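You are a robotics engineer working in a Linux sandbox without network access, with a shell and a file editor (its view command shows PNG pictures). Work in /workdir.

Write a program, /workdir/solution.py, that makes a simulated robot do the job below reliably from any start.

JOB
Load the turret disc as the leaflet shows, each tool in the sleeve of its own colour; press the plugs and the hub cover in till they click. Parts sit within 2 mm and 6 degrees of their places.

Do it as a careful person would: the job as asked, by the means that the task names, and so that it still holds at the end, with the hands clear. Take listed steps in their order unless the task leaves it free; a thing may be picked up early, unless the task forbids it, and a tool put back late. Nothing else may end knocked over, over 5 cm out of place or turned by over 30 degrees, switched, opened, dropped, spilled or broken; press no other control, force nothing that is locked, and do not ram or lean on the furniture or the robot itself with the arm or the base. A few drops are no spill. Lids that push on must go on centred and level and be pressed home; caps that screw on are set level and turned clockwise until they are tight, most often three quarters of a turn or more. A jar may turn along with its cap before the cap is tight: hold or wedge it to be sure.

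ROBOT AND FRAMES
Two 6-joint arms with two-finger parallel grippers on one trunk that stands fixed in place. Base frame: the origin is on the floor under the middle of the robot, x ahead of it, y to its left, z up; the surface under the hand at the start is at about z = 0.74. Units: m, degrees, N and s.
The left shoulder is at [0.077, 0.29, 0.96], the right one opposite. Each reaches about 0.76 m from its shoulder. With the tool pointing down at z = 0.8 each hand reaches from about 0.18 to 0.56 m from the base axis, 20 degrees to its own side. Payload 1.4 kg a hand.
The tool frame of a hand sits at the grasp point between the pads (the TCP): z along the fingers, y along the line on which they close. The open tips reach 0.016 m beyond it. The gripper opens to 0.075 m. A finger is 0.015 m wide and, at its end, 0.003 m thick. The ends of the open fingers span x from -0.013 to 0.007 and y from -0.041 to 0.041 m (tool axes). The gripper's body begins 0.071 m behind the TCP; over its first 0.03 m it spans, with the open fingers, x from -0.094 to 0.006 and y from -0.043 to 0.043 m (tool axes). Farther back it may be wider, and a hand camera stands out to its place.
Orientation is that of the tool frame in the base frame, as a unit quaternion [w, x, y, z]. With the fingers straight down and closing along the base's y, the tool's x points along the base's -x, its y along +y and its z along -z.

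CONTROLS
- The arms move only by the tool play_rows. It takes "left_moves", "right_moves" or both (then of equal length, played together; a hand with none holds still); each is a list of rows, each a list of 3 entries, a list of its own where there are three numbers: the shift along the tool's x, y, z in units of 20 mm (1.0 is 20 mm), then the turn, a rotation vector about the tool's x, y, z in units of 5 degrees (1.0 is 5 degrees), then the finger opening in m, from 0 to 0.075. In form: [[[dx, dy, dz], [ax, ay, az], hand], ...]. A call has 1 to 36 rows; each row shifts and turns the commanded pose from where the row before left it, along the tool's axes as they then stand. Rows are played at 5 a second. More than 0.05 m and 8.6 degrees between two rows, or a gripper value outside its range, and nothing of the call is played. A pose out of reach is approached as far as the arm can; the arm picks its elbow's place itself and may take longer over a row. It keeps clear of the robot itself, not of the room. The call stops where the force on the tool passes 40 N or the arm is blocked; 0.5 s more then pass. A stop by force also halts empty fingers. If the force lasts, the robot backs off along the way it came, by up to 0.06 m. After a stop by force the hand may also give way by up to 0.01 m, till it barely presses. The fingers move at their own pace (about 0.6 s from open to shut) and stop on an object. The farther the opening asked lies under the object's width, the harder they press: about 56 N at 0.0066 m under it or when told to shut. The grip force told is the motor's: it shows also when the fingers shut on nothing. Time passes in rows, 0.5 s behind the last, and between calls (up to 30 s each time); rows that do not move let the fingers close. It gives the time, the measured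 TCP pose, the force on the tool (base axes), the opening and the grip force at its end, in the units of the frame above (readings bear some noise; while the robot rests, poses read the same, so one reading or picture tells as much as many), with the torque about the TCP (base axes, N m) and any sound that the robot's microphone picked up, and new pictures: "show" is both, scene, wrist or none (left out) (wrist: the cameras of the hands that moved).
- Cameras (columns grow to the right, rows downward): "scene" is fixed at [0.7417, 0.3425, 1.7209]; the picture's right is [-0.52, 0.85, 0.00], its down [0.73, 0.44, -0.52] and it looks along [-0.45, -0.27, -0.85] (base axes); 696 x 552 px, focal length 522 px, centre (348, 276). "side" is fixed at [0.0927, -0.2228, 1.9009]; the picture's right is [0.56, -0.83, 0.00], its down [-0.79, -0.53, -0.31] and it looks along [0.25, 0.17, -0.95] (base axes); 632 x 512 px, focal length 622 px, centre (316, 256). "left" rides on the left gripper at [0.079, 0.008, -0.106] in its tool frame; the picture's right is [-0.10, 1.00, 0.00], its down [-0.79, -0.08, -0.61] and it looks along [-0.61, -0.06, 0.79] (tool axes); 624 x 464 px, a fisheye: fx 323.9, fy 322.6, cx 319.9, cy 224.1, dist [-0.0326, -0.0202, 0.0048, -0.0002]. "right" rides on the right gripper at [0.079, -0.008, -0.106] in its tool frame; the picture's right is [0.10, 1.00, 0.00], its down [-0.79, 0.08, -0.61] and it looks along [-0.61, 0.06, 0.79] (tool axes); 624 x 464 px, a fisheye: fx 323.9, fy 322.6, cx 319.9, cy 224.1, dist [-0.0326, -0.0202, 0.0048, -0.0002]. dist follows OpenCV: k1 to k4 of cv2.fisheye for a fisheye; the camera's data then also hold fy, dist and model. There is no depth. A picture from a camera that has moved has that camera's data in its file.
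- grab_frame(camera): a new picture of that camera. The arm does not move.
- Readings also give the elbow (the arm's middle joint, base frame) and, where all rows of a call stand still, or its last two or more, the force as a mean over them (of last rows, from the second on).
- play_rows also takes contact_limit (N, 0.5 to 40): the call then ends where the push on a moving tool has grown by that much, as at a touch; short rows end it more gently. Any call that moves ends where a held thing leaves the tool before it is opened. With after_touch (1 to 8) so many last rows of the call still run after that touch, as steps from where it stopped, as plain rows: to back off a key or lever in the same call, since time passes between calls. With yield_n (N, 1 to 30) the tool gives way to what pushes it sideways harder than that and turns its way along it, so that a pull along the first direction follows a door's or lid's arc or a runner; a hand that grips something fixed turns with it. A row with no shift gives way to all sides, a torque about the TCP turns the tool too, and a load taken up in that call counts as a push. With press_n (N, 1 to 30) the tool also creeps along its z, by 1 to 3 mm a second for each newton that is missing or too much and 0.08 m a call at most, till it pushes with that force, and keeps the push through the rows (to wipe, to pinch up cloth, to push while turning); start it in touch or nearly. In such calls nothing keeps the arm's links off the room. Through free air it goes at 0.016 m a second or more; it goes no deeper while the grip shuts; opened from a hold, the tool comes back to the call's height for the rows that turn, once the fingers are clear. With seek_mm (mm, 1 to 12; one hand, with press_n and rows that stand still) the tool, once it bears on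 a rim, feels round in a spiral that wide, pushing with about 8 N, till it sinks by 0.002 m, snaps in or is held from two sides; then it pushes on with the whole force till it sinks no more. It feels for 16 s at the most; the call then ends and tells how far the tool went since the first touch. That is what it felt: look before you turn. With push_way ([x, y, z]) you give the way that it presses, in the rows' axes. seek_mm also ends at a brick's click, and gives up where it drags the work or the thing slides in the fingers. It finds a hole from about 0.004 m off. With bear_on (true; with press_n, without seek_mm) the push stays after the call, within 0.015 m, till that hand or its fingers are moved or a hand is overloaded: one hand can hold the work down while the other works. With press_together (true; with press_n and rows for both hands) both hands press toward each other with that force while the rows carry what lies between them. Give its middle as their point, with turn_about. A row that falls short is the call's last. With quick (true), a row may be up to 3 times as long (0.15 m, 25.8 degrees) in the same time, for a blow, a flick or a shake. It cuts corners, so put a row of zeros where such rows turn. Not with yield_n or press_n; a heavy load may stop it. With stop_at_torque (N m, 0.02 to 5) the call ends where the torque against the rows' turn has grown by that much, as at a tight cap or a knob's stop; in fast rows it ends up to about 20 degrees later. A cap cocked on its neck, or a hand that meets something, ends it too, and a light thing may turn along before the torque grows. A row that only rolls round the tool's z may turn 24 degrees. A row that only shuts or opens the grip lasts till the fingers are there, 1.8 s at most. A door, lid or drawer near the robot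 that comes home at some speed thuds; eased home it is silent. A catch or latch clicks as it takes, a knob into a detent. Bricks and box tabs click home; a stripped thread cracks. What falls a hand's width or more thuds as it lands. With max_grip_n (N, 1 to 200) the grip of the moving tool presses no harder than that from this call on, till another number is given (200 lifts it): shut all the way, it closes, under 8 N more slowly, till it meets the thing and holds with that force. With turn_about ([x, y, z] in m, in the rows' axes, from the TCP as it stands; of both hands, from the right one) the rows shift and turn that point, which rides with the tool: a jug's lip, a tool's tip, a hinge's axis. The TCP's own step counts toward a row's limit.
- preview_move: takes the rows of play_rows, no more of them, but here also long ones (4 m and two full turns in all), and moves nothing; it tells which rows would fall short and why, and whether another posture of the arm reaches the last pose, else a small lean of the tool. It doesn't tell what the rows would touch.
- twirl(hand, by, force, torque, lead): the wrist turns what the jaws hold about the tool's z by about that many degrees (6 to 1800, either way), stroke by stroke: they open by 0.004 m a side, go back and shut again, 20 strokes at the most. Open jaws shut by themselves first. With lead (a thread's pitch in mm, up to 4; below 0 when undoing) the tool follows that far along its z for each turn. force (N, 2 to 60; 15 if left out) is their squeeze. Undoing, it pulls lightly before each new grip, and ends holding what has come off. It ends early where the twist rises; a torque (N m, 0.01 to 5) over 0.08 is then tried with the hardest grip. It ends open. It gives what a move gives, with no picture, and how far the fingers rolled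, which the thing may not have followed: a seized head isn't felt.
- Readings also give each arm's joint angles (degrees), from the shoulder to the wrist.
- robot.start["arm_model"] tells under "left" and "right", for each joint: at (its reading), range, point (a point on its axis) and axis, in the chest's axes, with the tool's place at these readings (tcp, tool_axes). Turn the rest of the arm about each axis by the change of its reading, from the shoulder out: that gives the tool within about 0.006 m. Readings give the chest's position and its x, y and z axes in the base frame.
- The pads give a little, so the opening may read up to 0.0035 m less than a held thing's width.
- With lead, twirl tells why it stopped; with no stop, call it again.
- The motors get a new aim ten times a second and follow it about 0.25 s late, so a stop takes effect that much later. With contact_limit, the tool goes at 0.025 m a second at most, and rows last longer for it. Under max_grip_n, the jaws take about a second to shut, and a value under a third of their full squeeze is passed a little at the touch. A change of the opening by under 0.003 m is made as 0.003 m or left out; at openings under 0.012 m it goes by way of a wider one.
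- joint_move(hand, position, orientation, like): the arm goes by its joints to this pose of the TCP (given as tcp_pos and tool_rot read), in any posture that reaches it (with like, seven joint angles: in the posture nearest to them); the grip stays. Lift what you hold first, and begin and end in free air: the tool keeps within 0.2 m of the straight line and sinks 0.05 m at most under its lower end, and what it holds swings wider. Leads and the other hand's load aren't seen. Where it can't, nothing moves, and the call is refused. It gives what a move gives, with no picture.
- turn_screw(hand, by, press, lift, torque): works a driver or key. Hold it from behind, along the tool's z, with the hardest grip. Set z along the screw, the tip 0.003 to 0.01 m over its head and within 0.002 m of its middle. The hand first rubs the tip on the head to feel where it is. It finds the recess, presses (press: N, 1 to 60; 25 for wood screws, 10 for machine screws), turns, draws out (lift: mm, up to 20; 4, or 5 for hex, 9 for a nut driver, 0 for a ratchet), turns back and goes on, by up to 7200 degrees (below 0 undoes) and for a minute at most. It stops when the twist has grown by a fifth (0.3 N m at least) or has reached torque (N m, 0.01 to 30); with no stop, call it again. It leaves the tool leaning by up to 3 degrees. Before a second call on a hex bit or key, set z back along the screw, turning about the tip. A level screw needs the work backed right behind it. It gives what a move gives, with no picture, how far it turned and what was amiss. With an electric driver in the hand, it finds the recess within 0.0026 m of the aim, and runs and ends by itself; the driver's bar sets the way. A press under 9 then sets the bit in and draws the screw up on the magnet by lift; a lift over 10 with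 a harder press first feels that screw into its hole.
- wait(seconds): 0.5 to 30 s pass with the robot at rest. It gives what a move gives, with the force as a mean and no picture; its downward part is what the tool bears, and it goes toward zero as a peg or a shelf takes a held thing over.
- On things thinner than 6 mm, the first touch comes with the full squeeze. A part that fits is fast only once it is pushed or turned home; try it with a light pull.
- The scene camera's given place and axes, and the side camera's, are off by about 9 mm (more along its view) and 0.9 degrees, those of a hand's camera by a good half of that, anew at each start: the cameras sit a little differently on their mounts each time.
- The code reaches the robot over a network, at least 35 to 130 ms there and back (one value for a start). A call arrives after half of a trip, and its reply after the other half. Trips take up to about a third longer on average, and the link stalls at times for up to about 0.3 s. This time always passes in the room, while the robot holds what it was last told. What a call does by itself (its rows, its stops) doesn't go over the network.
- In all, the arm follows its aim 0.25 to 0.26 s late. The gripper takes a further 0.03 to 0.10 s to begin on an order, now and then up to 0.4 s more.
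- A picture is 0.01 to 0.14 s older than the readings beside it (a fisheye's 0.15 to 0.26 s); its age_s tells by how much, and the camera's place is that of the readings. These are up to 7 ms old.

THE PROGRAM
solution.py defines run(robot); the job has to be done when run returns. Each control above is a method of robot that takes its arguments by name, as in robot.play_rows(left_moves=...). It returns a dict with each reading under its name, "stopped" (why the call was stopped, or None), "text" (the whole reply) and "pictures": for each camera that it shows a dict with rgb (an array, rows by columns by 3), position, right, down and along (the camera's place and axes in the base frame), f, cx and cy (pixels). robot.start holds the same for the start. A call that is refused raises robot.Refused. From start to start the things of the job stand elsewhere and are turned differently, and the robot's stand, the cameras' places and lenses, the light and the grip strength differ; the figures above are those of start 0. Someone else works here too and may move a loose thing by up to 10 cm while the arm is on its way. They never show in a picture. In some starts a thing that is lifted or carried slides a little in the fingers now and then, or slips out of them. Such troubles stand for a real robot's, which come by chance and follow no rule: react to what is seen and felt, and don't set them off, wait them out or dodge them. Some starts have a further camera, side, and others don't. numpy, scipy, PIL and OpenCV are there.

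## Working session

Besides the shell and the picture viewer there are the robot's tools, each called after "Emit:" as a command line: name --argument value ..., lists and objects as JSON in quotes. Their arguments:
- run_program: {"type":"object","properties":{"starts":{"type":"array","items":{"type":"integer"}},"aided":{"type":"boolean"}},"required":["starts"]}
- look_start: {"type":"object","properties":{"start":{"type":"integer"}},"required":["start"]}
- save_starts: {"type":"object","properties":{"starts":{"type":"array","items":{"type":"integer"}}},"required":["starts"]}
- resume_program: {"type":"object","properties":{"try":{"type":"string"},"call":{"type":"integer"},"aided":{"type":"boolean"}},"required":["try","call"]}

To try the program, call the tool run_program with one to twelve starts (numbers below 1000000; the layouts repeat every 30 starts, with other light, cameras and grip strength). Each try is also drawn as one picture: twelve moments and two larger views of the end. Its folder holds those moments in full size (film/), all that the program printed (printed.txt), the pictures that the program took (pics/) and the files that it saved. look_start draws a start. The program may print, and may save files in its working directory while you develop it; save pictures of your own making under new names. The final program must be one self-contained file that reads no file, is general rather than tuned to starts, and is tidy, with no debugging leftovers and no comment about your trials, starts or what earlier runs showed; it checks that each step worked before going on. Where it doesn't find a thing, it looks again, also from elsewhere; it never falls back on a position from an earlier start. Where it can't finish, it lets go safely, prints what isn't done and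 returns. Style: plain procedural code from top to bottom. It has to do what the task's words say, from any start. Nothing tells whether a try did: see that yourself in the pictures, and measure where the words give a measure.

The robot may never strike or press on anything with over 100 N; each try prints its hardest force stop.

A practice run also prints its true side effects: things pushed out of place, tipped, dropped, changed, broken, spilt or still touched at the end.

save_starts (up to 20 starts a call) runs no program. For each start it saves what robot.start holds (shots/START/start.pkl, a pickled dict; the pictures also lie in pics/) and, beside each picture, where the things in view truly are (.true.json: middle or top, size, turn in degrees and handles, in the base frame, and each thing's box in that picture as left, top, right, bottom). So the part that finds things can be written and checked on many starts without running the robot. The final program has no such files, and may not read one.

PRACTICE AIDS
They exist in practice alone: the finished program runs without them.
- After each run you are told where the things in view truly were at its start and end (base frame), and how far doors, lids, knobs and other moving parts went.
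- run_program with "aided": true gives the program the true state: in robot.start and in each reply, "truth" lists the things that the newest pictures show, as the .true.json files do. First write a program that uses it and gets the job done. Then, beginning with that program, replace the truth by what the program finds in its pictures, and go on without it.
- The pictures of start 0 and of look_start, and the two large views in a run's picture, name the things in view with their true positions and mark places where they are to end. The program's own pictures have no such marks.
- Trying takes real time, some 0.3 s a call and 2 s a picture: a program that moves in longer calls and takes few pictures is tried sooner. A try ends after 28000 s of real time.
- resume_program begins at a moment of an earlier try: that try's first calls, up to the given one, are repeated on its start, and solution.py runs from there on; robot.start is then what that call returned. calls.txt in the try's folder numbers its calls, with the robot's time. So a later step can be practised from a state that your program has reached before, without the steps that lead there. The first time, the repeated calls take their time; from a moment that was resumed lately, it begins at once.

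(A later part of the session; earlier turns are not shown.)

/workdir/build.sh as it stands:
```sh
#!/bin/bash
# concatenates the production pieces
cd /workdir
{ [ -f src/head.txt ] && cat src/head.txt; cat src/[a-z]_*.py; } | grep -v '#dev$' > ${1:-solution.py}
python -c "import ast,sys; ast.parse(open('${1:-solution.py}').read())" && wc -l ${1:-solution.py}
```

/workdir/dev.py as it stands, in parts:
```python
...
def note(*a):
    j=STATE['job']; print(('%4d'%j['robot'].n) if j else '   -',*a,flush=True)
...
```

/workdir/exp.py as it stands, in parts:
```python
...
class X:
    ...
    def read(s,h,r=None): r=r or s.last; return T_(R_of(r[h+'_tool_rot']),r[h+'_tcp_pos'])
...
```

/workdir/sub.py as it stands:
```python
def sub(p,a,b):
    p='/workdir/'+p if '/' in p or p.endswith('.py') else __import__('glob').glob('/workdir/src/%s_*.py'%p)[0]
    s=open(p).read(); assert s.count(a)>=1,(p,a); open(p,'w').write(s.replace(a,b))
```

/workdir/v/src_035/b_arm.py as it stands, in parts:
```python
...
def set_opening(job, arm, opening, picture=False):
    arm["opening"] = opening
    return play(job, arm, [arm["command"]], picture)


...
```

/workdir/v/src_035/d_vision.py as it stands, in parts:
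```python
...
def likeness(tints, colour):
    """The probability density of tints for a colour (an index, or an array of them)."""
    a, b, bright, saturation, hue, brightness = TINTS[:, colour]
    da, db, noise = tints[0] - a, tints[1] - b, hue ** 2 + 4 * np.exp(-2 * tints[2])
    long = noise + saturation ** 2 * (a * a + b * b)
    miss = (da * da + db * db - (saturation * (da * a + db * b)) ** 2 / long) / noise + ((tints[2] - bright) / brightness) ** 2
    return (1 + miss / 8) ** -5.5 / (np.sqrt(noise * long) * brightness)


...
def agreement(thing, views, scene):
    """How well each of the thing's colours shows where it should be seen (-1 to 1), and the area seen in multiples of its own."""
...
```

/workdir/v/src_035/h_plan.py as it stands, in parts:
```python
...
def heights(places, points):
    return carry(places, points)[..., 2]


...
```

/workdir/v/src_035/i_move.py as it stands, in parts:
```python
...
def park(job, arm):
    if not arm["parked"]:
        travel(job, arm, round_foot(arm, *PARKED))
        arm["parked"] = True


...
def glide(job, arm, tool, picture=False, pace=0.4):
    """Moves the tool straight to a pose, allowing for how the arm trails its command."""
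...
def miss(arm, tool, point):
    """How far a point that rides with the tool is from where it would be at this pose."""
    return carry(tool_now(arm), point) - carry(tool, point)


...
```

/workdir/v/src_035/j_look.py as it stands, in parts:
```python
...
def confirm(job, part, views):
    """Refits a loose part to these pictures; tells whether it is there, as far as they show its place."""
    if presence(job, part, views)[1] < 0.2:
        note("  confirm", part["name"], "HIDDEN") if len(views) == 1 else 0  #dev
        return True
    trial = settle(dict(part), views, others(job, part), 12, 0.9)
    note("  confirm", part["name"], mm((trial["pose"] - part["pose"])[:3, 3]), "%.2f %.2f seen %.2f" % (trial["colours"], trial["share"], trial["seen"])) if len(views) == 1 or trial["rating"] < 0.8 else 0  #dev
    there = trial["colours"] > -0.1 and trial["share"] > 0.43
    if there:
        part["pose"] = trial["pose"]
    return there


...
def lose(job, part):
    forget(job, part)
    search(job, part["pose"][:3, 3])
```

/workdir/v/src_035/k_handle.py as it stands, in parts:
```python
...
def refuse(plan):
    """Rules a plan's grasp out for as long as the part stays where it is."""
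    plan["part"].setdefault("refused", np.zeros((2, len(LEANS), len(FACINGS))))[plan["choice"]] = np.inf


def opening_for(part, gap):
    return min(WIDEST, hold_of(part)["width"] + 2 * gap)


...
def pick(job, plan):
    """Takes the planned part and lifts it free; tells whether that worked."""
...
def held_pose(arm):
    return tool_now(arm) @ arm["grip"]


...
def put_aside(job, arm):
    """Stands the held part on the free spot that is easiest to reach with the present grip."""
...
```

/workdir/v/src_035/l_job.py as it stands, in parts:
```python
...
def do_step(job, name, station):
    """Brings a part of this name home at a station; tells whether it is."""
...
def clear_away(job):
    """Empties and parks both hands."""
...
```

```bash
cd /workdir && cat src/e_calib.py src/e_room.py src/f_find.py src/g_survey.py
```

```text
# ---------------------------------------------------------------- learning how far the arms are off

def make_view(arm, picture):
    if "lens" not in arm:
        arm["lens"] = make_lens(picture)
    view = dict(arm=arm, lens=arm["lens"], rgb=picture["rgb"], joints=arm["joints"], slack=arm["slack"], width=arm["width"])
    return place_view(view, tool_now(arm))


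def place_view(view, tool):
    view.update(tool=tool, camera=tool @ camera_mount(view["arm"], view["arm"]["tune"]), hand=gripper(tool, view["width"]))
    return view


def balance(views):
    """Sets a camera's colour gains so that the table's wood has its usual colour."""
    table = np.stack(np.meshgrid(np.linspace(0.22, 0.6, 30), np.linspace(-0.5, 0.5, 60), [TABLE]), -1)[:, :, 0]
    rgb = np.concatenate([sample(view["rgb"], pixels(view, table)).reshape(-1, 3) for view in views]).astype(float)
    wood = rgb[(rgb[:, 0] > 1.35 * rgb[:, 2]) & (rgb[:, 0] > 1.08 * rgb[:, 1]) & (rgb[:, 0] > 60)]
    ratios = np.median(wood / wood[:, 1:2], 0)
    views[0]["lens"]["gain"] = np.array(PALETTE["wood"][:3]) / ratios / np.median(wood[:, 1])


def whitener(information, shift, turn):
    """Turns a pose's error into standard deviations, allowing for this much error that no picture reveals."""
    spread = np.linalg.inv(information + np.eye(6)) + np.diag([shift] * 3 + [turn] * 3) ** 2
    return np.linalg.cholesky(np.linalg.inv(spread)).T


def note_disc(view, disc, result):
    """Keeps where the disc was seen from the camera."""
    view["arm"]["fixes"].append((view["joints"], view["slack"], inverse(disc["pose"]) @ view["camera"],
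                                 whitener(result["information"], 0.0005, 0.1 * DEG)))


def note_fingers(views):
    """Finds the open fingers in the clearest of these pictures, and so where the camera sits on the hand."""
    trials = []
    for view in views:
        fingers = gripper(view["tool"], view["width"])[:2]
        for reach in (24, 12):
            result = fit(fingers, [dict(view, hand=view["hand"][2:])], [], [0.006] * 3 + [0.2 * DEG] * 3, reach, view["tool"])
        tool = fingers[0]["pose"] @ pose([0, -view["width"] / 2, 0])
        trials.append((result["share"], inverse(tool) @ view["camera"], whitener(result["information"], 0.0004, DEG)))
    views[0]["arm"]["finger_fixes"] = [max(trials, key=lambda trial: trial[0])[1:]]


def calibrate(job):
    """Fits both arms' errors and the disc's place to all that has been noted."""
    size = len(TUNE_MEAN)

    def misfit(values):
        disc = pose([*values[-3:-1], TABLE]) @ spin(2, values[-1])
        parts = []
        for arm, tune in zip(job["arms"], values[:-3].reshape(2, size)):
            parts.append((tune - TUNE_MEAN) / TUNE_SPREAD)
            mount = camera_mount(arm, tune)
            if arm["fixes"]:
                joints, slack, seen, whiten = (np.array(x) for x in zip(*arm["fixes"]))
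                errors = (whiten @ to_six(seen @ inverse(modelled_tool(arm, joints, slack, tune) @ mount) @ disc)[..., None])[..., 0]
                parts.append((errors / (1 + (errors ** 2).sum(1, keepdims=True) / 25) ** 0.35).ravel())
            parts += [whiten @ to_six(seen @ inverse(mount)) for seen, whiten in arm["finger_fixes"]]
        return np.concatenate(parts)

    disc = job["disc"]["pose"]
    first = np.concatenate([arm["tune"] for arm in job["arms"]] + [[*disc[:2, 3], heading(disc)]])
    values = least_squares(misfit, first, x_scale=np.r_[TUNE_SPREAD, TUNE_SPREAD, 0.01, 0.01, 0.01], max_nfev=15).x
    for arm, tune in zip(job["arms"], values[:-3].reshape(2, size)):
        arm["tune"] = tune
    job["disc"]["pose"] = pose([*values[-3:-1], TABLE]) @ spin(2, values[-1])


def spot_disc(view):
    """Searches one picture for the disc; notes and returns it if it is there."""
    room = room_round(pose([0.4, 0, TABLE]))[:2]
    chart = make_chart([view], room[:1], (0.2, -0.4), (0.66, 0.4))
    for place in sweep(chart, SHAPES["disc"], raised(np.eye(4), TABLE), np.arange(-15, 16, 5) * DEG, 1):
        disc = make_thing("disc", place)
        for reach in (14, 6, 3):
            result = fit([disc], [view], room, [0.02] * 3 + [4 * DEG] * 3, reach, raised(disc["pose"], 0.06))
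        if result["share"] > 0.5 and result["amount"] > 120:
            note_disc(view, disc, result)
            return disc


# ---------------------------------------------------------------- free room

CELL, MAP_CORNER, MAP_SIZE = 0.002, np.array([-0.4, -1.2]), (800, 1200)
MARGINS = (0.0, 0.002, 0.004, 0.007, 0.011, 0.017)


def relief(things):
    """Maps of the things' heights, widened by each of the margins."""
    heights = np.full(MAP_SIZE, TABLE, np.float32)
    for thing in things:
        for part in thing["shape"]["solids"] if thing["name"] != "table" else ():
            cells = (carry(thing["pose"], part["corners"])[:, :2] - MAP_CORNER) / CELL
            box = tuple(slice(int(a), int(b) + 2) for a, b in zip(cells.min(0), cells.max(0)))
            planes = part["planes"] @ inverse(thing["pose"])
            rise = np.where(np.abs(planes[:, 2]) < 1e-4, 1e-4, planes[:, 2])
            levels = -((np.moveaxis(np.mgrid[box], 0, -1) * CELL + MAP_CORNER) @ planes[:, :2].T + planes[:, 3]) / rise
            top, bottom = levels[..., rise > 0].min(-1), levels[..., rise < 0].max(-1)
            heights[box] = np.maximum(heights[box], np.where(top > bottom, top, 0))
    discs = [np.hypot(*np.mgrid[-9:10, -9:10]) * CELL <= margin + CELL / 4 for margin in MARGINS]
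    return np.stack([cv2.dilate(heights, disc.astype(np.uint8)) for disc in discs], -1)


def under(maps, points):
    cells = np.clip(np.nan_to_num((points[..., :2] - MAP_CORNER) / CELL + 0.5).astype(int), 0, np.array(MAP_SIZE) - 1)
    return maps[cells[..., 0], cells[..., 1]]


def clearance(maps, points):
    """How many of the margins all these points keep."""
    return (under(maps, points) < points[..., 2:]).all(-2).sum(-1)


def skin(solids, spacing):
    """Points spread over the solids' surfaces."""
    points = [part["corners"] for part in solids]
    for corners in points[:]:
        for a, b, c in corners[ConvexHull(corners).simplices]:
            count = int(np.linalg.norm([b - a, c - a, c - b], axis=1).max() / spacing) + 1
            points.append([a + ((b - a) * i + (c - a) * j) / count for i in range(count + 1) for j in range(count + 1 - i)])
    points = np.concatenate(points)
    return points[np.unique(np.floor(points / spacing), axis=0, return_index=True)[1]]


FINGER_SKIN = np.concatenate([FINGERS[1]["solids"][0]["corners"], skin(FINGERS[1]["solids"][:1], 0.005), skin(FINGERS[1]["solids"][1:], 0.009)])
PALM_SKIN = skin(PALM["solids"] + (block("dark", (0, 80), (-12, 12), (-122, -108)),), 0.013)
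CAMERA_SKIN = skin([block("dark", (-11, 11), (-11, 11), (-22, 0))], 0.007)
WRIST_SKIN = carry(spin(1, np.pi / 2), skin([rod("dark", 62, -35, 98)], 0.02))


def hand_points(arm, q, tools, *widths):
    """Points all over the fingers at these openings, the hand, its camera and the wrist; a little low the farther they are from the tips."""
    fingers = [(FINGER_SKIN + [0, width / 2, 0]) * [1, side, 1] for width in widths for side in (1, -1)]
    local = np.concatenate(fingers + [PALM_SKIN, carry(arm["mount"], CAMERA_SKIN)])
    doubt = 0.0005 + 0.035 * np.hypot(local[:, 0], local[:, 2] - 0.013)
    return np.concatenate([carry(tools, local) - doubt[:, None] * UP, carry(joint_frames(arm, q)[4], WRIST_SKIN) - 0.01 * UP], -2)


def leaning_readings(arm, tools, room=DEG):
    """Joint readings for these poses, each leaned outward as far as is needed to keep the joints in range."""
    x, y, _ = (tools[:, :3, 3] - arm["base"]).T
    about = pose(tools[:, :3, 3]) @ spin(2, np.arctan2(y, x))
    q = readings_for(arm, about[:, None] @ spin(1, -np.arange(0, 50, 0.25) * DEG) @ (inverse(about) @ tools)[:, None])
    fits = joint_room(arm, q) > room
    return np.where(fits.any(1)[:, None], q[np.arange(len(q)), fits.argmax(1)], np.nan)


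# ---------------------------------------------------------------- finding things

PARTS = ["cover"] + ["plug"] * 3 + ["holder"] * 5 + [colour + kind for kind in (" sleeve", " tool") for colour in SHANKS]


def everything(job):
    return job["fixtures"] + [job["disc"]] + job["parts"]


def without(things, absent):
    return [thing for thing in things if not any(thing is each for each in absent)]


def others(job, *things):
    return without(everything(job), things)


def loose(job, name=None):
    return [part for part in job["parts"] if name in (None, part["name"]) and not part["done"]]


def middle_of(thing):
    return carry(thing["pose"], thing["shape"]["middle"])


def is_within(place, low, high):
    return (place[:2] > low).all() and (place[:2] < high).all()


def is_over(thing, place):
    corners, local = thing["shape"]["corners"], carry(inverse(thing["pose"]), place)
    return ((local > corners.min(0)) & (local < corners.max(0)))[..., :2].all(-1)


def seat_of(job, name, station):
    place = job["disc"]["pose"] @ (pose([0, 0, 0.06]) if station is None else STATIONS[station])
    return raised(place, SEAT_HEIGHTS[name.split()[-1]])


def sockets(job, name):
    """The poses in which a part of this name may stand in its rack or in the seat that is being filled."""
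    rack_name, places = SOCKETS.get(name.split()[-1], ("", []))
    racks = [rack["pose"] for rack in job["fixtures"] if rack["name"] == rack_name]
    seats = [seat_of(job, *job["step"])] if job["step"] and job["step"][0] == name else []
    return [rack @ pose(np.array(at) / 1000) @ spin(2, np.pi) for rack in racks for at in places] + seats


def settle(thing, views, scene, reach=10, blur=1.2):
    """Slides and turns a thing on its support till it suits the pictures, and rates it."""
    turn = 0.15 if thing["kind"] in ("holder", "rack", "leaflet") or slant(thing["pose"]) > 0.2 else 1e-4
    result = fit([thing], views, scene, [0.01, 0.01, 1e-4, 1e-4, 1e-4, turn], reach, pose(middle_of(thing)), blur)
    colours, area = agreement(thing, views, scene)
    thing.update(rating=colours + result["share"] * result["amount"] / (result["amount"] + 8), seen=area, colours=colours, share=result["share"])
    return thing


def find_platform(job, views):
    """Refits the robot's platform. Of two edges that suit, the outer one is the table's."""
    table, platform, _ = job["fixtures"]
    places = pose(np.outer(np.linspace(-0.02, 0.02, 5), [1, 0, 0])) @ platform["pose"] @ spin(2, heading(table["pose"]))
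    trials = [settle(dict(platform, pose=place), views, others(job, platform)) for place in places]
    job["fixtures"][1] = max(trials, key=lambda trial: trial["share"] - 4 * max(trial["pose"][0, 3], -0.01))
    note("platform", mm(job["fixtures"][1]["pose"][:2, 3]), "%.2f" % job["fixtures"][1]["share"])  #dev


def find_fixtures(job, views, low, high):
    """Finds the two racks and the leaflet in a region, or finds them anew if they have shifted."""
    chart = make_chart(views, job["fixtures"][:3] + [job["disc"]], low, high, 0.006)
    for name, widest in (("tool rack", 90), ("holder rack", 90), ("leaflet", 40)):
        known = [thing for thing in job["fixtures"] if thing["name"] == name]
        if all(is_within(middle_of(thing), low, high) for thing in known):
            scene, least = others(job, *known), max([0.6] + [settle(dict(thing), views, others(job, thing), 4, 1.5)["rating"] + 0.1 for thing in known])
            places = sweep(chart, SHAPES[name], pose([0, 0, TABLE]), np.arange(-widest, widest, 5) * DEG, 3)
            found = sorted((settle(make_thing(name, place), views, scene, 12, 1.5) for place in places), key=lambda thing: thing["rating"])
            if found and found[-1]["rating"] > least:
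                note("  fixture", name, mm(found[-1]["pose"][:3, 3]), "%.2f > %.2f" % (found[-1]["rating"], least)) if known else 0  #dev
                job["fixtures"] = without(job["fixtures"], known) + found[-1:]


def nearest_views(views, place, count):
    """The pictures that show a place best."""
    def worth(view):
        offset = place - view["camera"][:3, 3]
        far = trace(view["camera"][:3, 3], unit(offset)[None], view["hand"])[0][0]
        return is_valid(view, pixels(view, place)) * (0.3 + (far > 1)) / np.linalg.norm(offset)
    return [view for view in sorted(views, key=worth)[-count:] if worth(view) > 0]


def overlaps(a, b):
    return np.linalg.norm((middle_of(a) - middle_of(b))[:2]) < 0.022 and not b["done"]


def is_in_reach(job, place):
    return min(np.linalg.norm((place - arm["base"])[:2]) for arm in job["arms"]) < 0.72 and not any(
        is_over(thing, place) for thing in job["fixtures"] if thing["name"] == "leaflet")


def is_free_table(job, place):
    table, *rest = job["fixtures"]
    return is_over(table, place) and is_in_reach(job, place) and not any(is_over(thing, place) for thing in rest if thing["name"] != "platform") and (
        np.linalg.norm((place - job["disc"]["pose"][:3, 3])[:2]) > 0.11)


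def best_fit(name, places, views, scene):
    return max((settle(make_thing(name, place), views, scene) for place in places), key=lambda thing: thing["rating"])


def turned_round(place, angles):
    return place @ spin(2, np.array(angles) * DEG)


def is_likely(job, thing):
    return thing["rating"] > 0.7 and thing["share"] > 0.5 and is_in_reach(job, middle_of(thing))


def standing_candidates(job, chart, views, name, count):
    """Rated guesses at parts of one name that stand upright on the table, in a rack or in a seat."""
    turns = np.arange(0, 90, 30) * DEG if name == "holder" else [0.0]
    places = [place for place in sweep(chart, SHAPES[name], pose([0, 0, TABLE]), turns) if is_free_table(job, place[:3, 3])][:2 * count + 2]
    low, high = chart["grid"][0, 0, :2], chart["grid"][-1, -1, :2]
    for place in places + [p for p in sockets(job, name) if is_within(p[:, 3], low, high)]:
        near, scene = nearest_views(views, carry(place, SHAPES[name]["middle"]), 6), everything(job)
        if agreement(make_thing(name, place), near, scene)[0] > -0.25:
            for angles in ((0, 45), (0, 22, 45, 67)) if name == "holder" else ():
                place = best_fit(name, turned_round(place, angles), near, scene)["pose"]
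            yield best_fit(name, turned_round(place, (0, 90, 180, 270) if name == "holder" else [0]), near, scene)


TUMBLES = np.concatenate([spin(2, np.arange(count) * 2 * np.pi / count) @ spin(1, tilt * DEG)
                          for tilt, count in ((0, 1), (22, 8), (45, 14), (67, 20), (87, 30), (110, 20), (135, 14), (158, 8), (180, 1))])
ON_CHAMFER = spin(2, np.arange(24) * 15 * DEG) @ spin(1, np.pi / 2) @ spin(2, 135 * DEG)


def colour_peaks(chart, colour, size):
    """The points in space at which a patch of this colour and size may be, the likeliest first."""
    levels, patches = TABLE + np.arange(1, 21) * 0.006, []
    for *_, behind, tints in chart["views"]:
        votes = np.min([support(tints, colour, np.roll(behind, shift, (0, 1))) for shift in ((0, 0), (2, 0), (-2, 0), (0, 2), (0, -2))], 0)
        patches.append(cv2.dilate(np.maximum(votes, 0), np.ones((3, 3))))
    cube = np.dstack([gather(chart, patches, level) ** 3 for level in levels])
    cube = gaussian_filter(cube, size / 4 / np.array([chart["cell"], chart["cell"], 0.006]), mode="constant")
    peaks = sorted(np.argwhere((cube == maximum_filter(cube, 9)) & (cube > 0.01)), key=lambda peak: -cube[tuple(peak)])
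    return [chart["grid"][i, j] + levels[k] * UP for i, j, k in peaks]


def gap_under(form, places, ground):
    """How high a shape floats at these poses; what stands well above a point of it counts as a wall beside it."""
    points = carry(places, form["points"])
    gaps = points[..., 2] - under(ground, points)
    return np.where(gaps > -0.007, gaps, points[..., 2] - TABLE).min(-1)


def rested(thing, ground):
    """Two poses for a fitted thing: rolled level as it leans, and rocked on till it rests on what is under it."""
    form, turn = thing["shape"], thing["pose"][:3, :3]
    bearing, tilt = np.arctan2(turn[1, 2], turn[0, 2]), slant(thing["pose"])
    roll = heading(inverse(spin(2, bearing) @ spin(1, tilt)) @ thing["pose"]) * (thing["kind"] == "holder")
    step = np.pi / 4 if abs(np.cos(2 * roll)) < 0.4 else np.pi / 2
    roll = np.round(roll / step) * step if np.sin(tilt) > 0.5 else roll
    rocks = np.linspace(-50, 50, 201) * DEG
    places = pose(carry(thing["pose"], form["balance"])) @ spin(2, bearing) @ spin(1, tilt + rocks) @ spin(2, roll) @ pose(-form["balance"])
    gaps = gap_under(form, places, ground)
    rest = np.where(gaps == maximum_filter(gaps, 21), np.abs(rocks), 9).argmin()
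    return places[100], raised(places[rest], -gaps[rest])


def marking(name):
    """The colour by which a part is searched for, and the corners of what has that colour."""
    form = SHAPES[name]
    colour = next(part["colour"] for part in form["solids"] if COLOURS[part["colour"]] not in form["unmarked"])
    return colour, np.concatenate([part["corners"] for part in form["solids"] if part["colour"] == colour])


def tumbled_guesses(name, places, views, scene, ground):
    """The part at those of these poses that are near the ground, the likeliest first and none much like another."""
    chosen = []
    gaps = gap_under(SHAPES[name], places, ground)
    for place in sorted(raised(places, -gaps)[np.abs(gaps) < 0.014], key=lambda place: -agreement(make_thing(name, place), views, scene)[0]):
        if all(place[:3, 2] @ other[:3, 2] < np.cos(20 * DEG) for other in chosen):
            chosen.append(place)
    return [make_thing(name, place) for place in chosen]


def tumbled_fit(job, views, name, peak):
    """The best guess at a part that lies or leans in any way with its colour near a point, or None."""
    form, scene, near, marked = SHAPES[name], everything(job), nearest_views(views, peak, 5), marking(name)[1]
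    ground, trials = cv2.erode(relief(scene)[..., 0], np.ones((3, 3))), []
    anchor = (marked.min(0) + marked.max(0)) / 2
    for stances, point, count in ((TUMBLES, anchor, 9), (TUMBLES, form["middle"], 9), (ON_CHAMFER, anchor, 3))[:2 + (name == "holder")]:
        for thing in tumbled_guesses(name, pose(peak) @ stances @ pose(-point), near[-3:], scene, ground)[:count]:
            for reach in (18, 6):
                fit([thing], near, scene, [0.008, 0.008, 0.004, 0.2, 0.2, 0.2], reach, pose(middle_of(thing)), 1.2)
            trials += [(settle(make_thing(name, place), near, scene), doubt) for place, doubt in zip(rested(thing, ground), (0.1, 0))]
    finals = [(best_fit(name, turned_round(thing["pose"], (0, 90, 180, 270) if name == "holder" else [0]), near, scene), doubt)
              for thing, doubt in sorted(trials, key=lambda trial: trial[1] - trial[0]["rating"])[:3]]
    return max(finals, key=lambda trial: trial[0]["rating"] - trial[1])[0] if finals else None


def fallen_candidates(job, chart, views, name, count):
    """Rated guesses at parts of one name, in any stance."""
    colour, marked = marking(name)
    peaks = [peak for peak in colour_peaks(chart, colour, np.ptp(marked[:, 0])) if is_in_reach(job, peak)]
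    return filter(None, [tumbled_fit(job, views, name, peak) for peak in peaks[:count + 2]])


def fits_poorly(thing):
    return thing["rating"] < 1.1 or thing["share"] < 0.66


def second_opinion(job, views, thing):
    """A part that seems to stand but fits poorly may in truth lie or lean."""
    if not fits_poorly(thing) or slant(thing["pose"]) > 0.01:
        return thing
    other = tumbled_fit(job, views, thing["name"], carry(thing["pose"], marking(thing["name"])[1].mean(0)))
    return other if other and other["rating"] > thing["rating"] + 0.15 else thing


def upside_down(part):
    middle = pose(part["shape"]["middle"])
    return part["pose"] @ middle @ spin(1, np.pi) @ inverse(middle)


def streakiness(place, views):
    """How strongly the upper shaft of a tool at this pose is streaked along its length."""
    total = 0
    for view in views:
        across = unit(np.cross(place[:3, 2], view["camera"][:3, 3] - place[:3, 3]))
        points = carry(place, np.linspace(0.068, 0.094, 9)[:, None, None] * UP) + np.linspace(-0.005, 0.005, 13)[:, None] * across
        total += np.abs(np.diff(np.log(sample(view["rgb"], pixels(view, points)).mean((0, 2)) + 8))).sum()
    return total


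def missing_parts(job):
    names = list(PARTS)
    for part in job["parts"]:
        names.remove(part["name"])
    return names


def find_parts(job, views, low, high):
    """Searches a region for the parts that are missing: the bulky ones first, so that they are not taken for tools.

    Returns the places of the best guesses that were too weak to be taken."""
    weak = []
    for guess in (standing_candidates, fallen_candidates):
        for tools in (False, True):
            names = [name for name in missing_parts(job) if name.endswith("tool") == tools]
            chart = names and make_chart(views, everything(job), low, high)
            candidates = [thing for name in dict.fromkeys(names) for thing in guess(job, chart, views, name, names.count(name))]
            job.setdefault("candidates", []).extend(candidates)  #dev
            weak += [thing for thing in candidates if thing["rating"] > 0.3 and not is_likely(job, thing)]
            for thing in sorted(candidates, key=lambda thing: -thing["rating"]):
                if is_likely(job, thing) and thing["name"] in missing_parts(job) and not any(overlaps(thing, part) for part in job["parts"]):
                    job["parts"].append(second_opinion(job, views, thing))
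                    thing = job["parts"][-1]; job["candidates"].append(thing)  #dev
                    note("  found", thing["name"], mm(thing["pose"][:3, 3]), "tilt %.0f rating %.2f share %.2f" % (slant(thing["pose"]) / DEG, thing["rating"], thing["share"]), true_state(thing)) if len(names) < 5 else 0  #dev
    return [middle_of(thing) for thing in sorted(weak, key=lambda thing: -thing["rating"]) if thing["name"] in missing_parts(job)]


# ---------------------------------------------------------------- looking round

PARKED = (45, 0.26, 1.02, 0, 0)
ROUND = ((48, 0.27, 1.0, 0, -4), (22, 0.26, 1.0, -12, -5), (-10, 0.25, 1.0, 0, -6), (-45, 0.28, 1.0, 0, -3), (-52, 0.43, 0.96, 20, 12),
         (-28, 0.42, 0.96, -35, 10), (-12, 0.42, 0.96, 5, 11), (15, 0.42, 0.96, 0, 10), (42, 0.42, 0.96, 0, 10))
SECOND_ROUND = tuple((azimuth, 0.3, height, 0, lean) for height, lean in ((0.98, 0), (1.05, 15)) for azimuth in (-55, -40, -25, -10))


def seen_in(arm, reply):
    return make_view(arm, reply["pictures"][arm["hand"]])


def look_round(job, stops):
    """Takes each hand's camera through these stops, while the other hand is parked."""
    views = []
    for arm in job["arms"]:
        views += [seen_in(arm, swing(job, arm, [joints_for(arm, round_foot(arm, *stop))], True)) for stop in stops]
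        swing(job, arm, [joints_for(arm, round_foot(arm, *PARKED))])
    return views


def first_look(job):
    views = [seen_in(arm, job["robot"].start) for arm in job["arms"]]
    for arm in job["arms"]:
        swing(job, arm, [joints_for(arm, round_foot(arm, *PARKED))])
    return views + look_round(job, ROUND)


def table_bounds(job):
    corners = carry(job["disc"]["pose"], SHAPES["table"]["corners"])
    return corners.min(0)[:2], corners.max(0)[:2]


def learn_room(job, views):
    """Calibrates the arms on the disc and finds what stands fixed; tells whether the disc was there."""
    for arm in job["arms"]:
        own = [view for view in views if view["arm"] is arm]
        balance(own)
        note_fingers(own[:4])
        arm["fixes"] = []
    discs = [disc for disc in map(spot_disc, views) if disc]
    if not all(arm["fixes"] for arm in job["arms"]):
        return False
    job["disc"] = discs[len(discs) // 2]
    calibrate(job)
    for view in views:
        place_view(view, modelled_tool(view["arm"], view["joints"], view["slack"], view["arm"]["tune"]))
    job["fixtures"] = room_round(job["disc"]["pose"])
    find_platform(job, views)
    find_fixtures(job, views, *table_bounds(job))
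    return True
```

```bash
cd /workdir && grep -lE "REFUSED|Traceback|Stopped" runs/03[0-5]_*/out.txt; for r in runs/03[3-5]_*; do awk -v r=$(basename $r) '/PLAN (plug|cover)/{if($0!~/STAGED/&&$0!~/NONE/){st=$4; lean=$7; j=$9} else st=""} /press/{f=$3; if($NF=="True"||f==46) print lean, st, j, f, $NF, r} /meet the robot/{if(st!="")print lean, st, j, "BODY", r}' $r/out.txt; done | sort -V | uniq | awk '{k=$1; a[k]=a[k]" "$4"/"$2} END{for(k in a) print k, a[k]}' | sort -V | cut -c1-600
```

```text
lean2  30/2 30/2 22/2 22/2 30/2 22/2 30/5 22/5 46/5 30/5 22/5 22/5 22/5 14/5 30/7 22/7 22/7 38/7 22/7 14/None 22/None 14/None 14/None 14/None 30/None
lean8  14/2 30/2 22/2 38/2 38/2 30/2 22/2 30/5 14/5 22/5 46/5 30/5 22/5 22/5 22/7 22/7 30/7 14/7 14/7 22/7 30/7 22/7 BODY/7 22/None 22/None 14/None 14/None 22/None 22/None 14/None 22/None 22/None 22/None
lean14  30/2 30/2 14/2 14/2 30/2 22/2 22/2 22/5 22/5 22/5 46/5 30/5 22/7 46/7 14/7 22/None 22/None 14/None 22/None 14/None 14/None 22/None
lean20  30/2 30/2 22/5 22/5 22/5 14/5 22/5 30/7 30/7 22/None
lean26  30/2 22/5 30/5 30/5 22/5 22/5 22/7 30/None
lean32  46/7 BODY/7 30/7
lean-4  30/2 22/2 30/7 30/7 30/7 14/None 22/None 22/None 30/None 22/None
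lean-10  22/2 14/7
```

```bash
cd /workdir && for r in runs/03[3-5]_*; do awk -v r=$(basename $r) '/PLAN (plug|cover)/{buf=""; p=$0; show=0} /press|dip|push|!/{buf=buf"\n"$0} /press 46|meet the robot/{if(p!="")show=1} /seated|STEP 4 /{if(show&&r!~/137/){print r, p, buf; show=0}; if($0~/STEP 4 /)exit}' $r/out.txt; done | tr -s ' ' | cut -c1-170
```

```text
033_start62 68 PLAN plug 5 left c1.2 lean14 j456 -80,1,5>-38,0,4 gap8 at (335.0 342.7 740.0) 
 85 dip (0.5 0.2 5.8) (3.4 -1.5 -0.4)
 86 push (1.6 -1.3 -2.6)
 92 dip (0.1 1.1 3.7) (1.8 -0.1 -2.2)
 93 push (-0.0 0.2 -11.4)
 94 press 14 (0.1 -0.3 -1.1) False
 95 press 22 (-2.7 1.5 -4.2) False
 96 press 30 (-4.6 3.2 -10.1) False
 97 ! stopped in row 4 (left hand): the arm was blocked; the commanded pose is now the measured one stops so far: 1 | stopped in row 4 (left hand): the arm was blocked; t
 98 press 38 (1.3 -1.5 1.9) False
 99 ! stopped in row 16 (left hand): the arm was blocked; the commanded pose is now the measured one heard: snap | stops so far: 2 | stopped in row 16 (left hand): the ar
 100 press 46 (1.5 -2.2 0.4) True
034_start122 105 PLAN plug 7 right c4.7 lean14 j456 -78,1,1>-56,0,-4 gap4 at (239.3 -33.9 740.1) 
 123 dip (0.4 -0.5 5.0) (2.7 1.5 -0.6)
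 124 push (0.8 0.2 -2.6)
 126 press 14 (-1.5 -1.1 -1.8) False
 127 press 22 (-4.9 -3.4 -5.0) False
 128 press 30 (-7.1 -4.6 -10.4) False
 129 press 38 (-8.5 -4.3 -12.3) False
 130 ! stopped in row 3 (right hand): the arm was blocked; the commanded pose is now the measured one heard: snap | stops so far: 2 | stopped in row 3 (right hand): the a
 131 press 46 (-0.8 2.3 0.0) True
034_start128 49 PLAN plug 5 left c0.3 lean2 j456 -66,-1,6>-30,-1,8 gap8 at (228.1 163.9 740.1) 
 63 dip (0.4 -0.3 4.4) (2.0 -1.1 -0.3)
 64 push (1.7 -0.7 -0.7)
 70 dip (0.9 -0.6 6.6) (-0.0 -0.3 -1.6)
 71 push (-0.8 0.4 -10.4)
 72 press 14 (-0.3 0.8 0.8) False
 73 press 22 (-0.6 1.2 0.2) False
 74 press 30 (-2.7 2.7 -1.9) False
 75 press 38 (-4.5 3.4 -6.7) False
 76 ! stopped in row 3 (left hand): the force on the tool passed its limit at 42 N (the readings are from after the stop); the commanded pose is now the measured one hear
 77 press 46 (-0.7 0.1 1.4) True
035_start139 44 PLAN plug 5 right c0.5 lean8 j456 -63,5,52>-37,-1,-2 gap8 at (251.1 -48.4 740.2) 
 61 dip (-0.4 0.2 5.6) (1.7 0.6 -0.5)
 62 push (0.5 0.3 -2.1)
 68 dip (-0.1 0.6 3.1) (1.2 1.1 -0.8)
 69 push (-1.8 0.4 -7.6)
 70 press 14 (-1.7 0.5 2.2) False
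 71 press 22 (-2.9 0.4 -0.5) False
 72 press 30 (-7.3 0.1 -8.3) False
 73 ! stopped in row 4 (right hand): the arm was blocked; the commanded pose is now the measured one stops so far: 1 | stopped in row 4 (right hand): the arm was blocked;
 74 press 38 (-0.6 1.5 3.1) False
 75 ! stopped in row 14 (right hand): the arm was blocked; the commanded pose is now the measured one stops so far: 2 | stopped in row 14 (right hand): the arm was blocke
 76 press 46 (-0.2 0.8 2.7) False
 85 dip (0.5 0.4 3.7) (0.4 0.0 -9.4)
 86 press 14 (-1.3 0.1 -0.4) False
 87 ! None heard: snap | stops so far: 2
 87 press 22 (-2.0 1.1 -2.8) True
```

```bash
cd /workdir && cat sub.py && python - <<'E'
from sub import sub
sub('i', '''    for turn in range(3):
        arm["trail"], left = arm["command"] - arm["joints"], miss(arm, tool, point)
        if np.linalg.norm(left * [1, 1, within / 0.0015]) < within or (turn > 1 and np.linalg.norm(left) > 0.006):
            break
        if glide(job, arm, tool)["short"]:
            break
''', '''    first = miss(arm, tool, point)
    for turn in range(3):
        arm["trail"], left = arm["command"] - arm["joints"], miss(arm, tool, point)
        blocked = turn > 1 and np.linalg.norm(left) > 0.006 and left @ first > 0
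        if blocked or np.linalg.norm(left * [1, 1, within / 0.0015]) < within or glide(job, arm, tool)["short"]:
            break
''')
sub('h', '''1.5 if part["kind"] in ("plug", "cover") else 1)''', '''2.5 if part["kind"] in PUSH_FITS else 1)''')
sub('h', '''GAPS = (0.008, 0.0045)
''', '''PUSH_FITS = ("plug", "cover")
GAPS = (0.008, 0.0045)
''')
sub('k', '''PUSH_FITS = ("plug", "cover")
''', '')
sub('l', '''    arm, part = plan["arm"], plan["part"]
    try:
        if not pick(job, plan):''', '''    arm = plan["arm"]
    try:
        if not pick(job, plan):''')
sub('l', '''    except Dropped:
        part["pose"], arm["held"] = held_pose(arm), None
        job["dropped"].append(part["name"])
        set_opening(job, arm, opening_for(part, GAPS[1]))
        lose(job, part)
    except job["robot"].Refused as e: note("REFUSED", e); refuse(plan); arm["held"] and put_aside(job, arm)  #dev
    except job["robot"].Refused:
        refuse(plan)
        if arm["held"]:
            put_aside(job, arm)
    return False
''', '''    except Dropped:
        recover(job, arm)
    except job["robot"].Refused:
        note("REFUSED")  #dev
        refuse(plan)
        empty_hand(job, arm)
    return False
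''')
sub('l', '''def carry_out(job, plan):
''', '''def recover(job, arm):
    """Opens a hand whose part has slipped out or has caught on something, and searches for the part."""
    part = arm["held"]
    part["pose"], arm["held"] = held_pose(arm), None
    job["dropped"].append(part["name"])
    set_opening(job, arm, opening_for(part, GAPS[1]))
    lose(job, part)


def empty_hand(job, arm):
    try:
        if arm["held"]:
            put_aside(job, arm)
    except Dropped:
        recover(job, arm)


def carry_out(job, plan):
''')
sub('l', '''    for arm in sorted(job["arms"], key=lambda arm: arm["parked"]):
        try:
            if arm["held"]:
                put_aside(job, arm)
            park(job, arm)
        except (Dropped, job["robot"].Refused):
            print("The", arm["hand"], "hand could not be cleared away.")

''', '''    for clear, arm in product((empty_hand, park), job["arms"]):
        try:
            clear(job, arm)
        except (Dropped, ValueError, job["robot"].Refused) as error:
            print(f"The {arm['hand']} hand could not be cleared away: {error!r}")


def try_step(job, name, station):
    """Tells whether a step worked; if it breaks off, the hands are cleared."""
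    try:
        return do_step(job, name, station)
    except (Dropped, ValueError, job["robot"].Refused) as error:
        import traceback; note("Stopped", traceback.format_exc())  #dev
        print(f"The step with the {name} broke off: {error!r}")
        clear_away(job)
        return False

''')
sub('l', '''    try:
        for kind in SEAT_HEIGHTS:
            for step in [step for step in steps if step[0].endswith(kind)] * 2:
                if step in steps and do_step(job, *step):
                    steps.remove(step)
            if any(name.endswith(kind) for name, _ in steps):
                break
    except (Dropped, robot.Refused) as error:
        print("Stopped:", repr(error))
    clear_away(job)
''', '''    for kind in SEAT_HEIGHTS:
        for step in [step for step in steps if step[0].endswith(kind)] * 2:
            if step in steps and try_step(job, *step):
                steps.remove(step)
        if any(name.endswith(kind) for name, _ in steps):
            break
    clear_away(job)
''')
E
./build.sh /tmp/b.py && python - <<'E'
import ast,re,collections
s=open('/tmp/b.py').read(); t=ast.parse(s)
defs=[n.name for n in t.body if isinstance(n,(ast.FunctionDef,ast.ClassDef))]
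for n in t.body:
    if isinstance(n,ast.Assign): defs+=[x.id for x in ast.walk(n.targets[0]) if isinstance(x,ast.Name)]
    if isinstance(n,(ast.Import,ast.ImportFrom)): defs+=[a.asname or a.name for a in n.names]
loads=collections.Counter(x.id for x in ast.walk(t) if isinstance(x,ast.Name) and isinstance(x.ctx,ast.Load))
print('unused',[d for d in defs if not loads[d]])
import builtins
for f in t.body:
    if isinstance(f,ast.FunctionDef):
        st={x.id for x in ast.walk(f) if isinstance(x,ast.Name) and isinstance(x.ctx,ast.Store)}|{a.arg for g in ast.walk(f) if isinstance(g,(ast.FunctionDef,ast.Lambda)) for a in g.args.args+([g.args.vararg] if g.args.vararg else [])+g.args.kwonlyargs}|{g.name for g in ast.walk(f) if isinstance(g,(ast.FunctionDef,ast.ExceptHandler)) and g is not f}
        ld={x.id for x in ast.walk(f) if isinstance(x,ast.Name) and isinstance(x.ctx,ast.Load)}
        if st-ld-{'_',None}: print(f.name,'unused local',st-ld-{'_',None})
        if ld-st-set(defs)-set(dir(builtins)): print(f.name,'UNDEFINED',ld-st-set(defs)-set(dir(builtins)))
        if st&set(defs): print(f.name,'shadows',st&set(defs))
keys={k.arg for c in ast.walk(t) if isinstance(c,ast.Call) and (getattr(c.func,'id','')=='dict' or getattr(c.func,'attr','')=='update') for k in c.keywords if k.arg}
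print('keys never read',[k for k in keys if '"%s"'%k not in s])
L=s.split('\n'); print(collections.Counter((len(l)//10*10) for l in L if len(l)>=120))
print('no doc',[f.name for f in t.body if isinstance(f,ast.FunctionDef) and not ast.get_docstring(f) and f.end_lineno-f.lineno>5])
E
```

```text
def sub(p,a,b):
    p='/workdir/'+p if '/' in p or p.endswith('.py') else __import__('glob').glob('/workdir/src/%s_*.py'%p)[0]
    s=open(p).read(); assert s.count(a)>=1,(p,a); open(p,'w').write(s.replace(a,b))
2009 /tmp/b.py
unused ['run']
likeness shadows {'miss'}
relief shadows {'heights'}
free_spots shadows {'spot'}
tipped shadows {'spot'}
plan_carry shadows {'spot'}
plan_aside shadows {'spot'}
blind_spots shadows {'spot'}
put_aside shadows {'spot'}
keys never read ['seen']
Counter({120: 70, 130: 43, 140: 21, 150: 3})
no doc ['take_readings', 'start_arm', 'run']
```

```bash
cd /workdir && sed -i -E 's/\bspot\(/dot(/g' src/c_shapes.py && grep -n "dot(" src/*.py | wc -l && grep -n "\bspot(" src/*.py *.py | head -3; python - <<'E'
from sub import sub
sub('d','''    miss = (da * da + db * db - (saturation * (da * a + db * b)) ** 2 / long) / noise + ((tints[2] - bright) / brightness) ** 2
    return (1 + miss / 8)''','''    misfit = (da * da + db * db - (saturation * (da * a + db * b)) ** 2 / long) / noise + ((tints[2] - bright) / brightness) ** 2
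    return (1 + misfit / 8)''')
sub('src/e_room.py','heights = np.full','tops = np.full')
sub('src/e_room.py','heights[box] = np.maximum(heights[box],','tops[box] = np.maximum(tops[box],')
sub('src/e_room.py','cv2.dilate(heights,','cv2.dilate(tops,')
sub('f','''    colours, area = agreement(thing, views, scene)
    thing.update(rating=colours + result["share"] * result["amount"] / (result["amount"] + 8), seen=area, colours=colours, share=result["share"])
''','''    colours, share = agreement(thing, views, scene)[0], result["share"]
    thing.update(colours=colours, share=share, rating=colours + share * result["amount"] / (result["amount"] + 8))
''')
sub('j','''"%.2f %.2f seen %.2f" % (trial["colours"], trial["share"], trial["seen"]))''','''"%.2f %.2f" % (trial["colours"], trial["share"]))''')
E
./build.sh /tmp/b.py; awk 'length>136' /tmp/b.py
```

```text
8
t15.py:12:    S["holder"] = shape(rod("steel", 20, 0, g.h0), rod("steel", 5.5, 30, g.h0, (17, 0)), spot("black", g.hb, g.h1),
t15.py:14:        spot("gold", g.gd, g.h1, (g.gx, g.gy)), spot("gold", g.gd, g.h1, (g.gx, -g.gy)))
t15.py:21:        S[colour + " sleeve"] = shape(rod("steel", g.sd, 0, g.s0), rod(colour, g.sc, g.s0, g.s1), spot("any", shank + g.sb, g.s1))
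2009 /tmp/b.py
    arm.update(side=1 if hand == "left" else -1, tune=TUNE_MEAN.copy(), nudge=np.eye(4), joints=joints_for(arm, told), trail=np.zeros(6),
               command=joints_for(arm, told), parked=True, slack=0.0, opening=WIDEST, held=None, pictures=0, fixes=[], finger_fixes=[], barred=[],
                middle=middle, radius=np.linalg.norm(hull.points - middle, axis=1).max(), volume=hull.volume, pieces=piece, faces=faces[edge],
    shapes["platform"] = shape(block("dark", (-200, 165), (-430, 430), (60, 120), 10), *[rod("dark", 100, 120, 260, (60, y)) for y in (-300, 300)])
    shapes["pointer"] = shape(prism("orange", [(-123, 0), (-149.8, 14.4), (-149.8, -14.4)], 0, 52), block("dark", (-140, -70), (-14, 14), (0, 4)))
                                *[dot("any", across, 28, at[:2]) for kind, across in (("sleeve", 26), ("tool", 18)) for at in SOCKETS[kind][1]])
    shapes["leaflet"] = shape(solid("paper", [(x + back, y, z) for x, z in ((0, 3), (151, 263)) for y in (-210, 210) for back in (0, 3)], 10))
        shapes[colour + " tool"] = shape(rod("steel", shank, 0, 44), rod(colour.replace("white", "cream"), shank + 0.2, 44, 58), *heads[colour])
    profile = sum(sample(view["rgb"], line + k * unit(along)[:, None]).astype(np.float32) for k in (-1, 0, 1)) * view["lens"]["gain"] / 3
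        found = [find_edges(view, things, [t for t in scene + view["hand"] if not any(t is u for u in things)], width) for view in views]
    return weights @ (totals / (areas + 1e-5)) / (weights.sum() + 0.1 * thing["shape"]["area"] ** 0.35), areas.sum() / thing["shape"]["area"]
    return [pose(chart["grid"][i, j]) @ spin(2, turns[which[i, j]]) @ stance for i, j in sorted(peaks, key=lambda p: -best[tuple(p)])[:count]]
FINGER_SKIN = np.concatenate([FINGERS[1]["solids"][0]["corners"], skin(FINGERS[1]["solids"][:1], 0.005), skin(FINGERS[1]["solids"][1:], 0.009)])
    """Points all over the fingers at these openings, the hand, its camera and the wrist; a little low the farther they are from the tips."""
            scene, least = others(job, *known), max([0.6] + [settle(dict(thing), views, others(job, thing), 4, 1.5)["rating"] + 0.1 for thing in known])
            found = sorted((settle(make_thing(name, place), views, scene, 12, 1.5) for place in places), key=lambda thing: thing["rating"])
    return is_over(table, place) and is_in_reach(job, place) and not any(is_over(thing, place) for thing in rest if thing["name"] != "platform") and (
    places = [place for place in sweep(chart, SHAPES[name], pose([0, 0, TABLE]), turns) if is_free_table(job, place[:3, 3])][:2 * count + 2]
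        votes = np.min([support(tints, colour, np.roll(behind, shift, (0, 1))) for shift in ((0, 0), (2, 0), (-2, 0), (0, 2), (0, -2))], 0)
    places = pose(carry(thing["pose"], form["balance"])) @ spin(2, bearing) @ spin(1, tilt + rocks) @ spin(2, roll) @ pose(-form["balance"])
    for place in sorted(raised(places, -gaps)[np.abs(gaps) < 0.014], key=lambda place: -agreement(make_thing(name, place), views, scene)[0]):
                if is_likely(job, thing) and thing["name"] in missing_parts(job) and not any(overlaps(thing, part) for part in job["parts"]):
    tools = place @ raised(tools, np.where(np.abs(LEANS[:, None]) < np.pi / 2, hold["from top"] - tips.min(-1), hold["from foot"] - tips.max(-1)))
    habit = care * (lean / (22 * DEG)) ** 2 + ((lean * np.sign(tools[..., 2, 0]) + 12 * DEG) / (32 * DEG)) ** 2 + 15 * np.abs(tools[..., 2, 1])
    return dict(cost=total.min(), part=part, arm=job["arms"][arm], grasp=inverse(part["pose"]) @ grasps(part, part["pose"])[lean, facing],
    """The tilt at which a fallen part lies best, and those at which it may be let go on the way there. A plug also rests on its knob's rim."""
        return cruise_room(arm, maps, np.concatenate([np.linspace(a, b, 30)[1:-1] for a, b in zip(stops[:-1], stops[1:])]), opening).min()
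        return option["cost"] + sum(0.25 * np.exp(6 * (option["way"] @ each["way"] - 1)) + 0.04 * (option["arm"] is not each["arm"]) for each in chosen)
    """Tells from a picture taken on the way to a plan's part whether that and its neighbours are in place, and else searches for them."""
        glide(job, arm, raised(tool_now(arm), hold_of(part)["depth"] + 0.015 - min(above(arm, goal)[2], hold_of(part)["depth"])), pace=0.3)
        plan = choose_plan(job, [part for part in loose(job) if distance(part["pose"], job["disc"]["pose"]) < 0.23 and gets_shut_in(job, part)])
    job = dict(robot=robot, arms=[start_arm(robot.start, hand) for hand in HANDS], clicked=False, parts=[], doubted=[], dropped=[], step=None)
```

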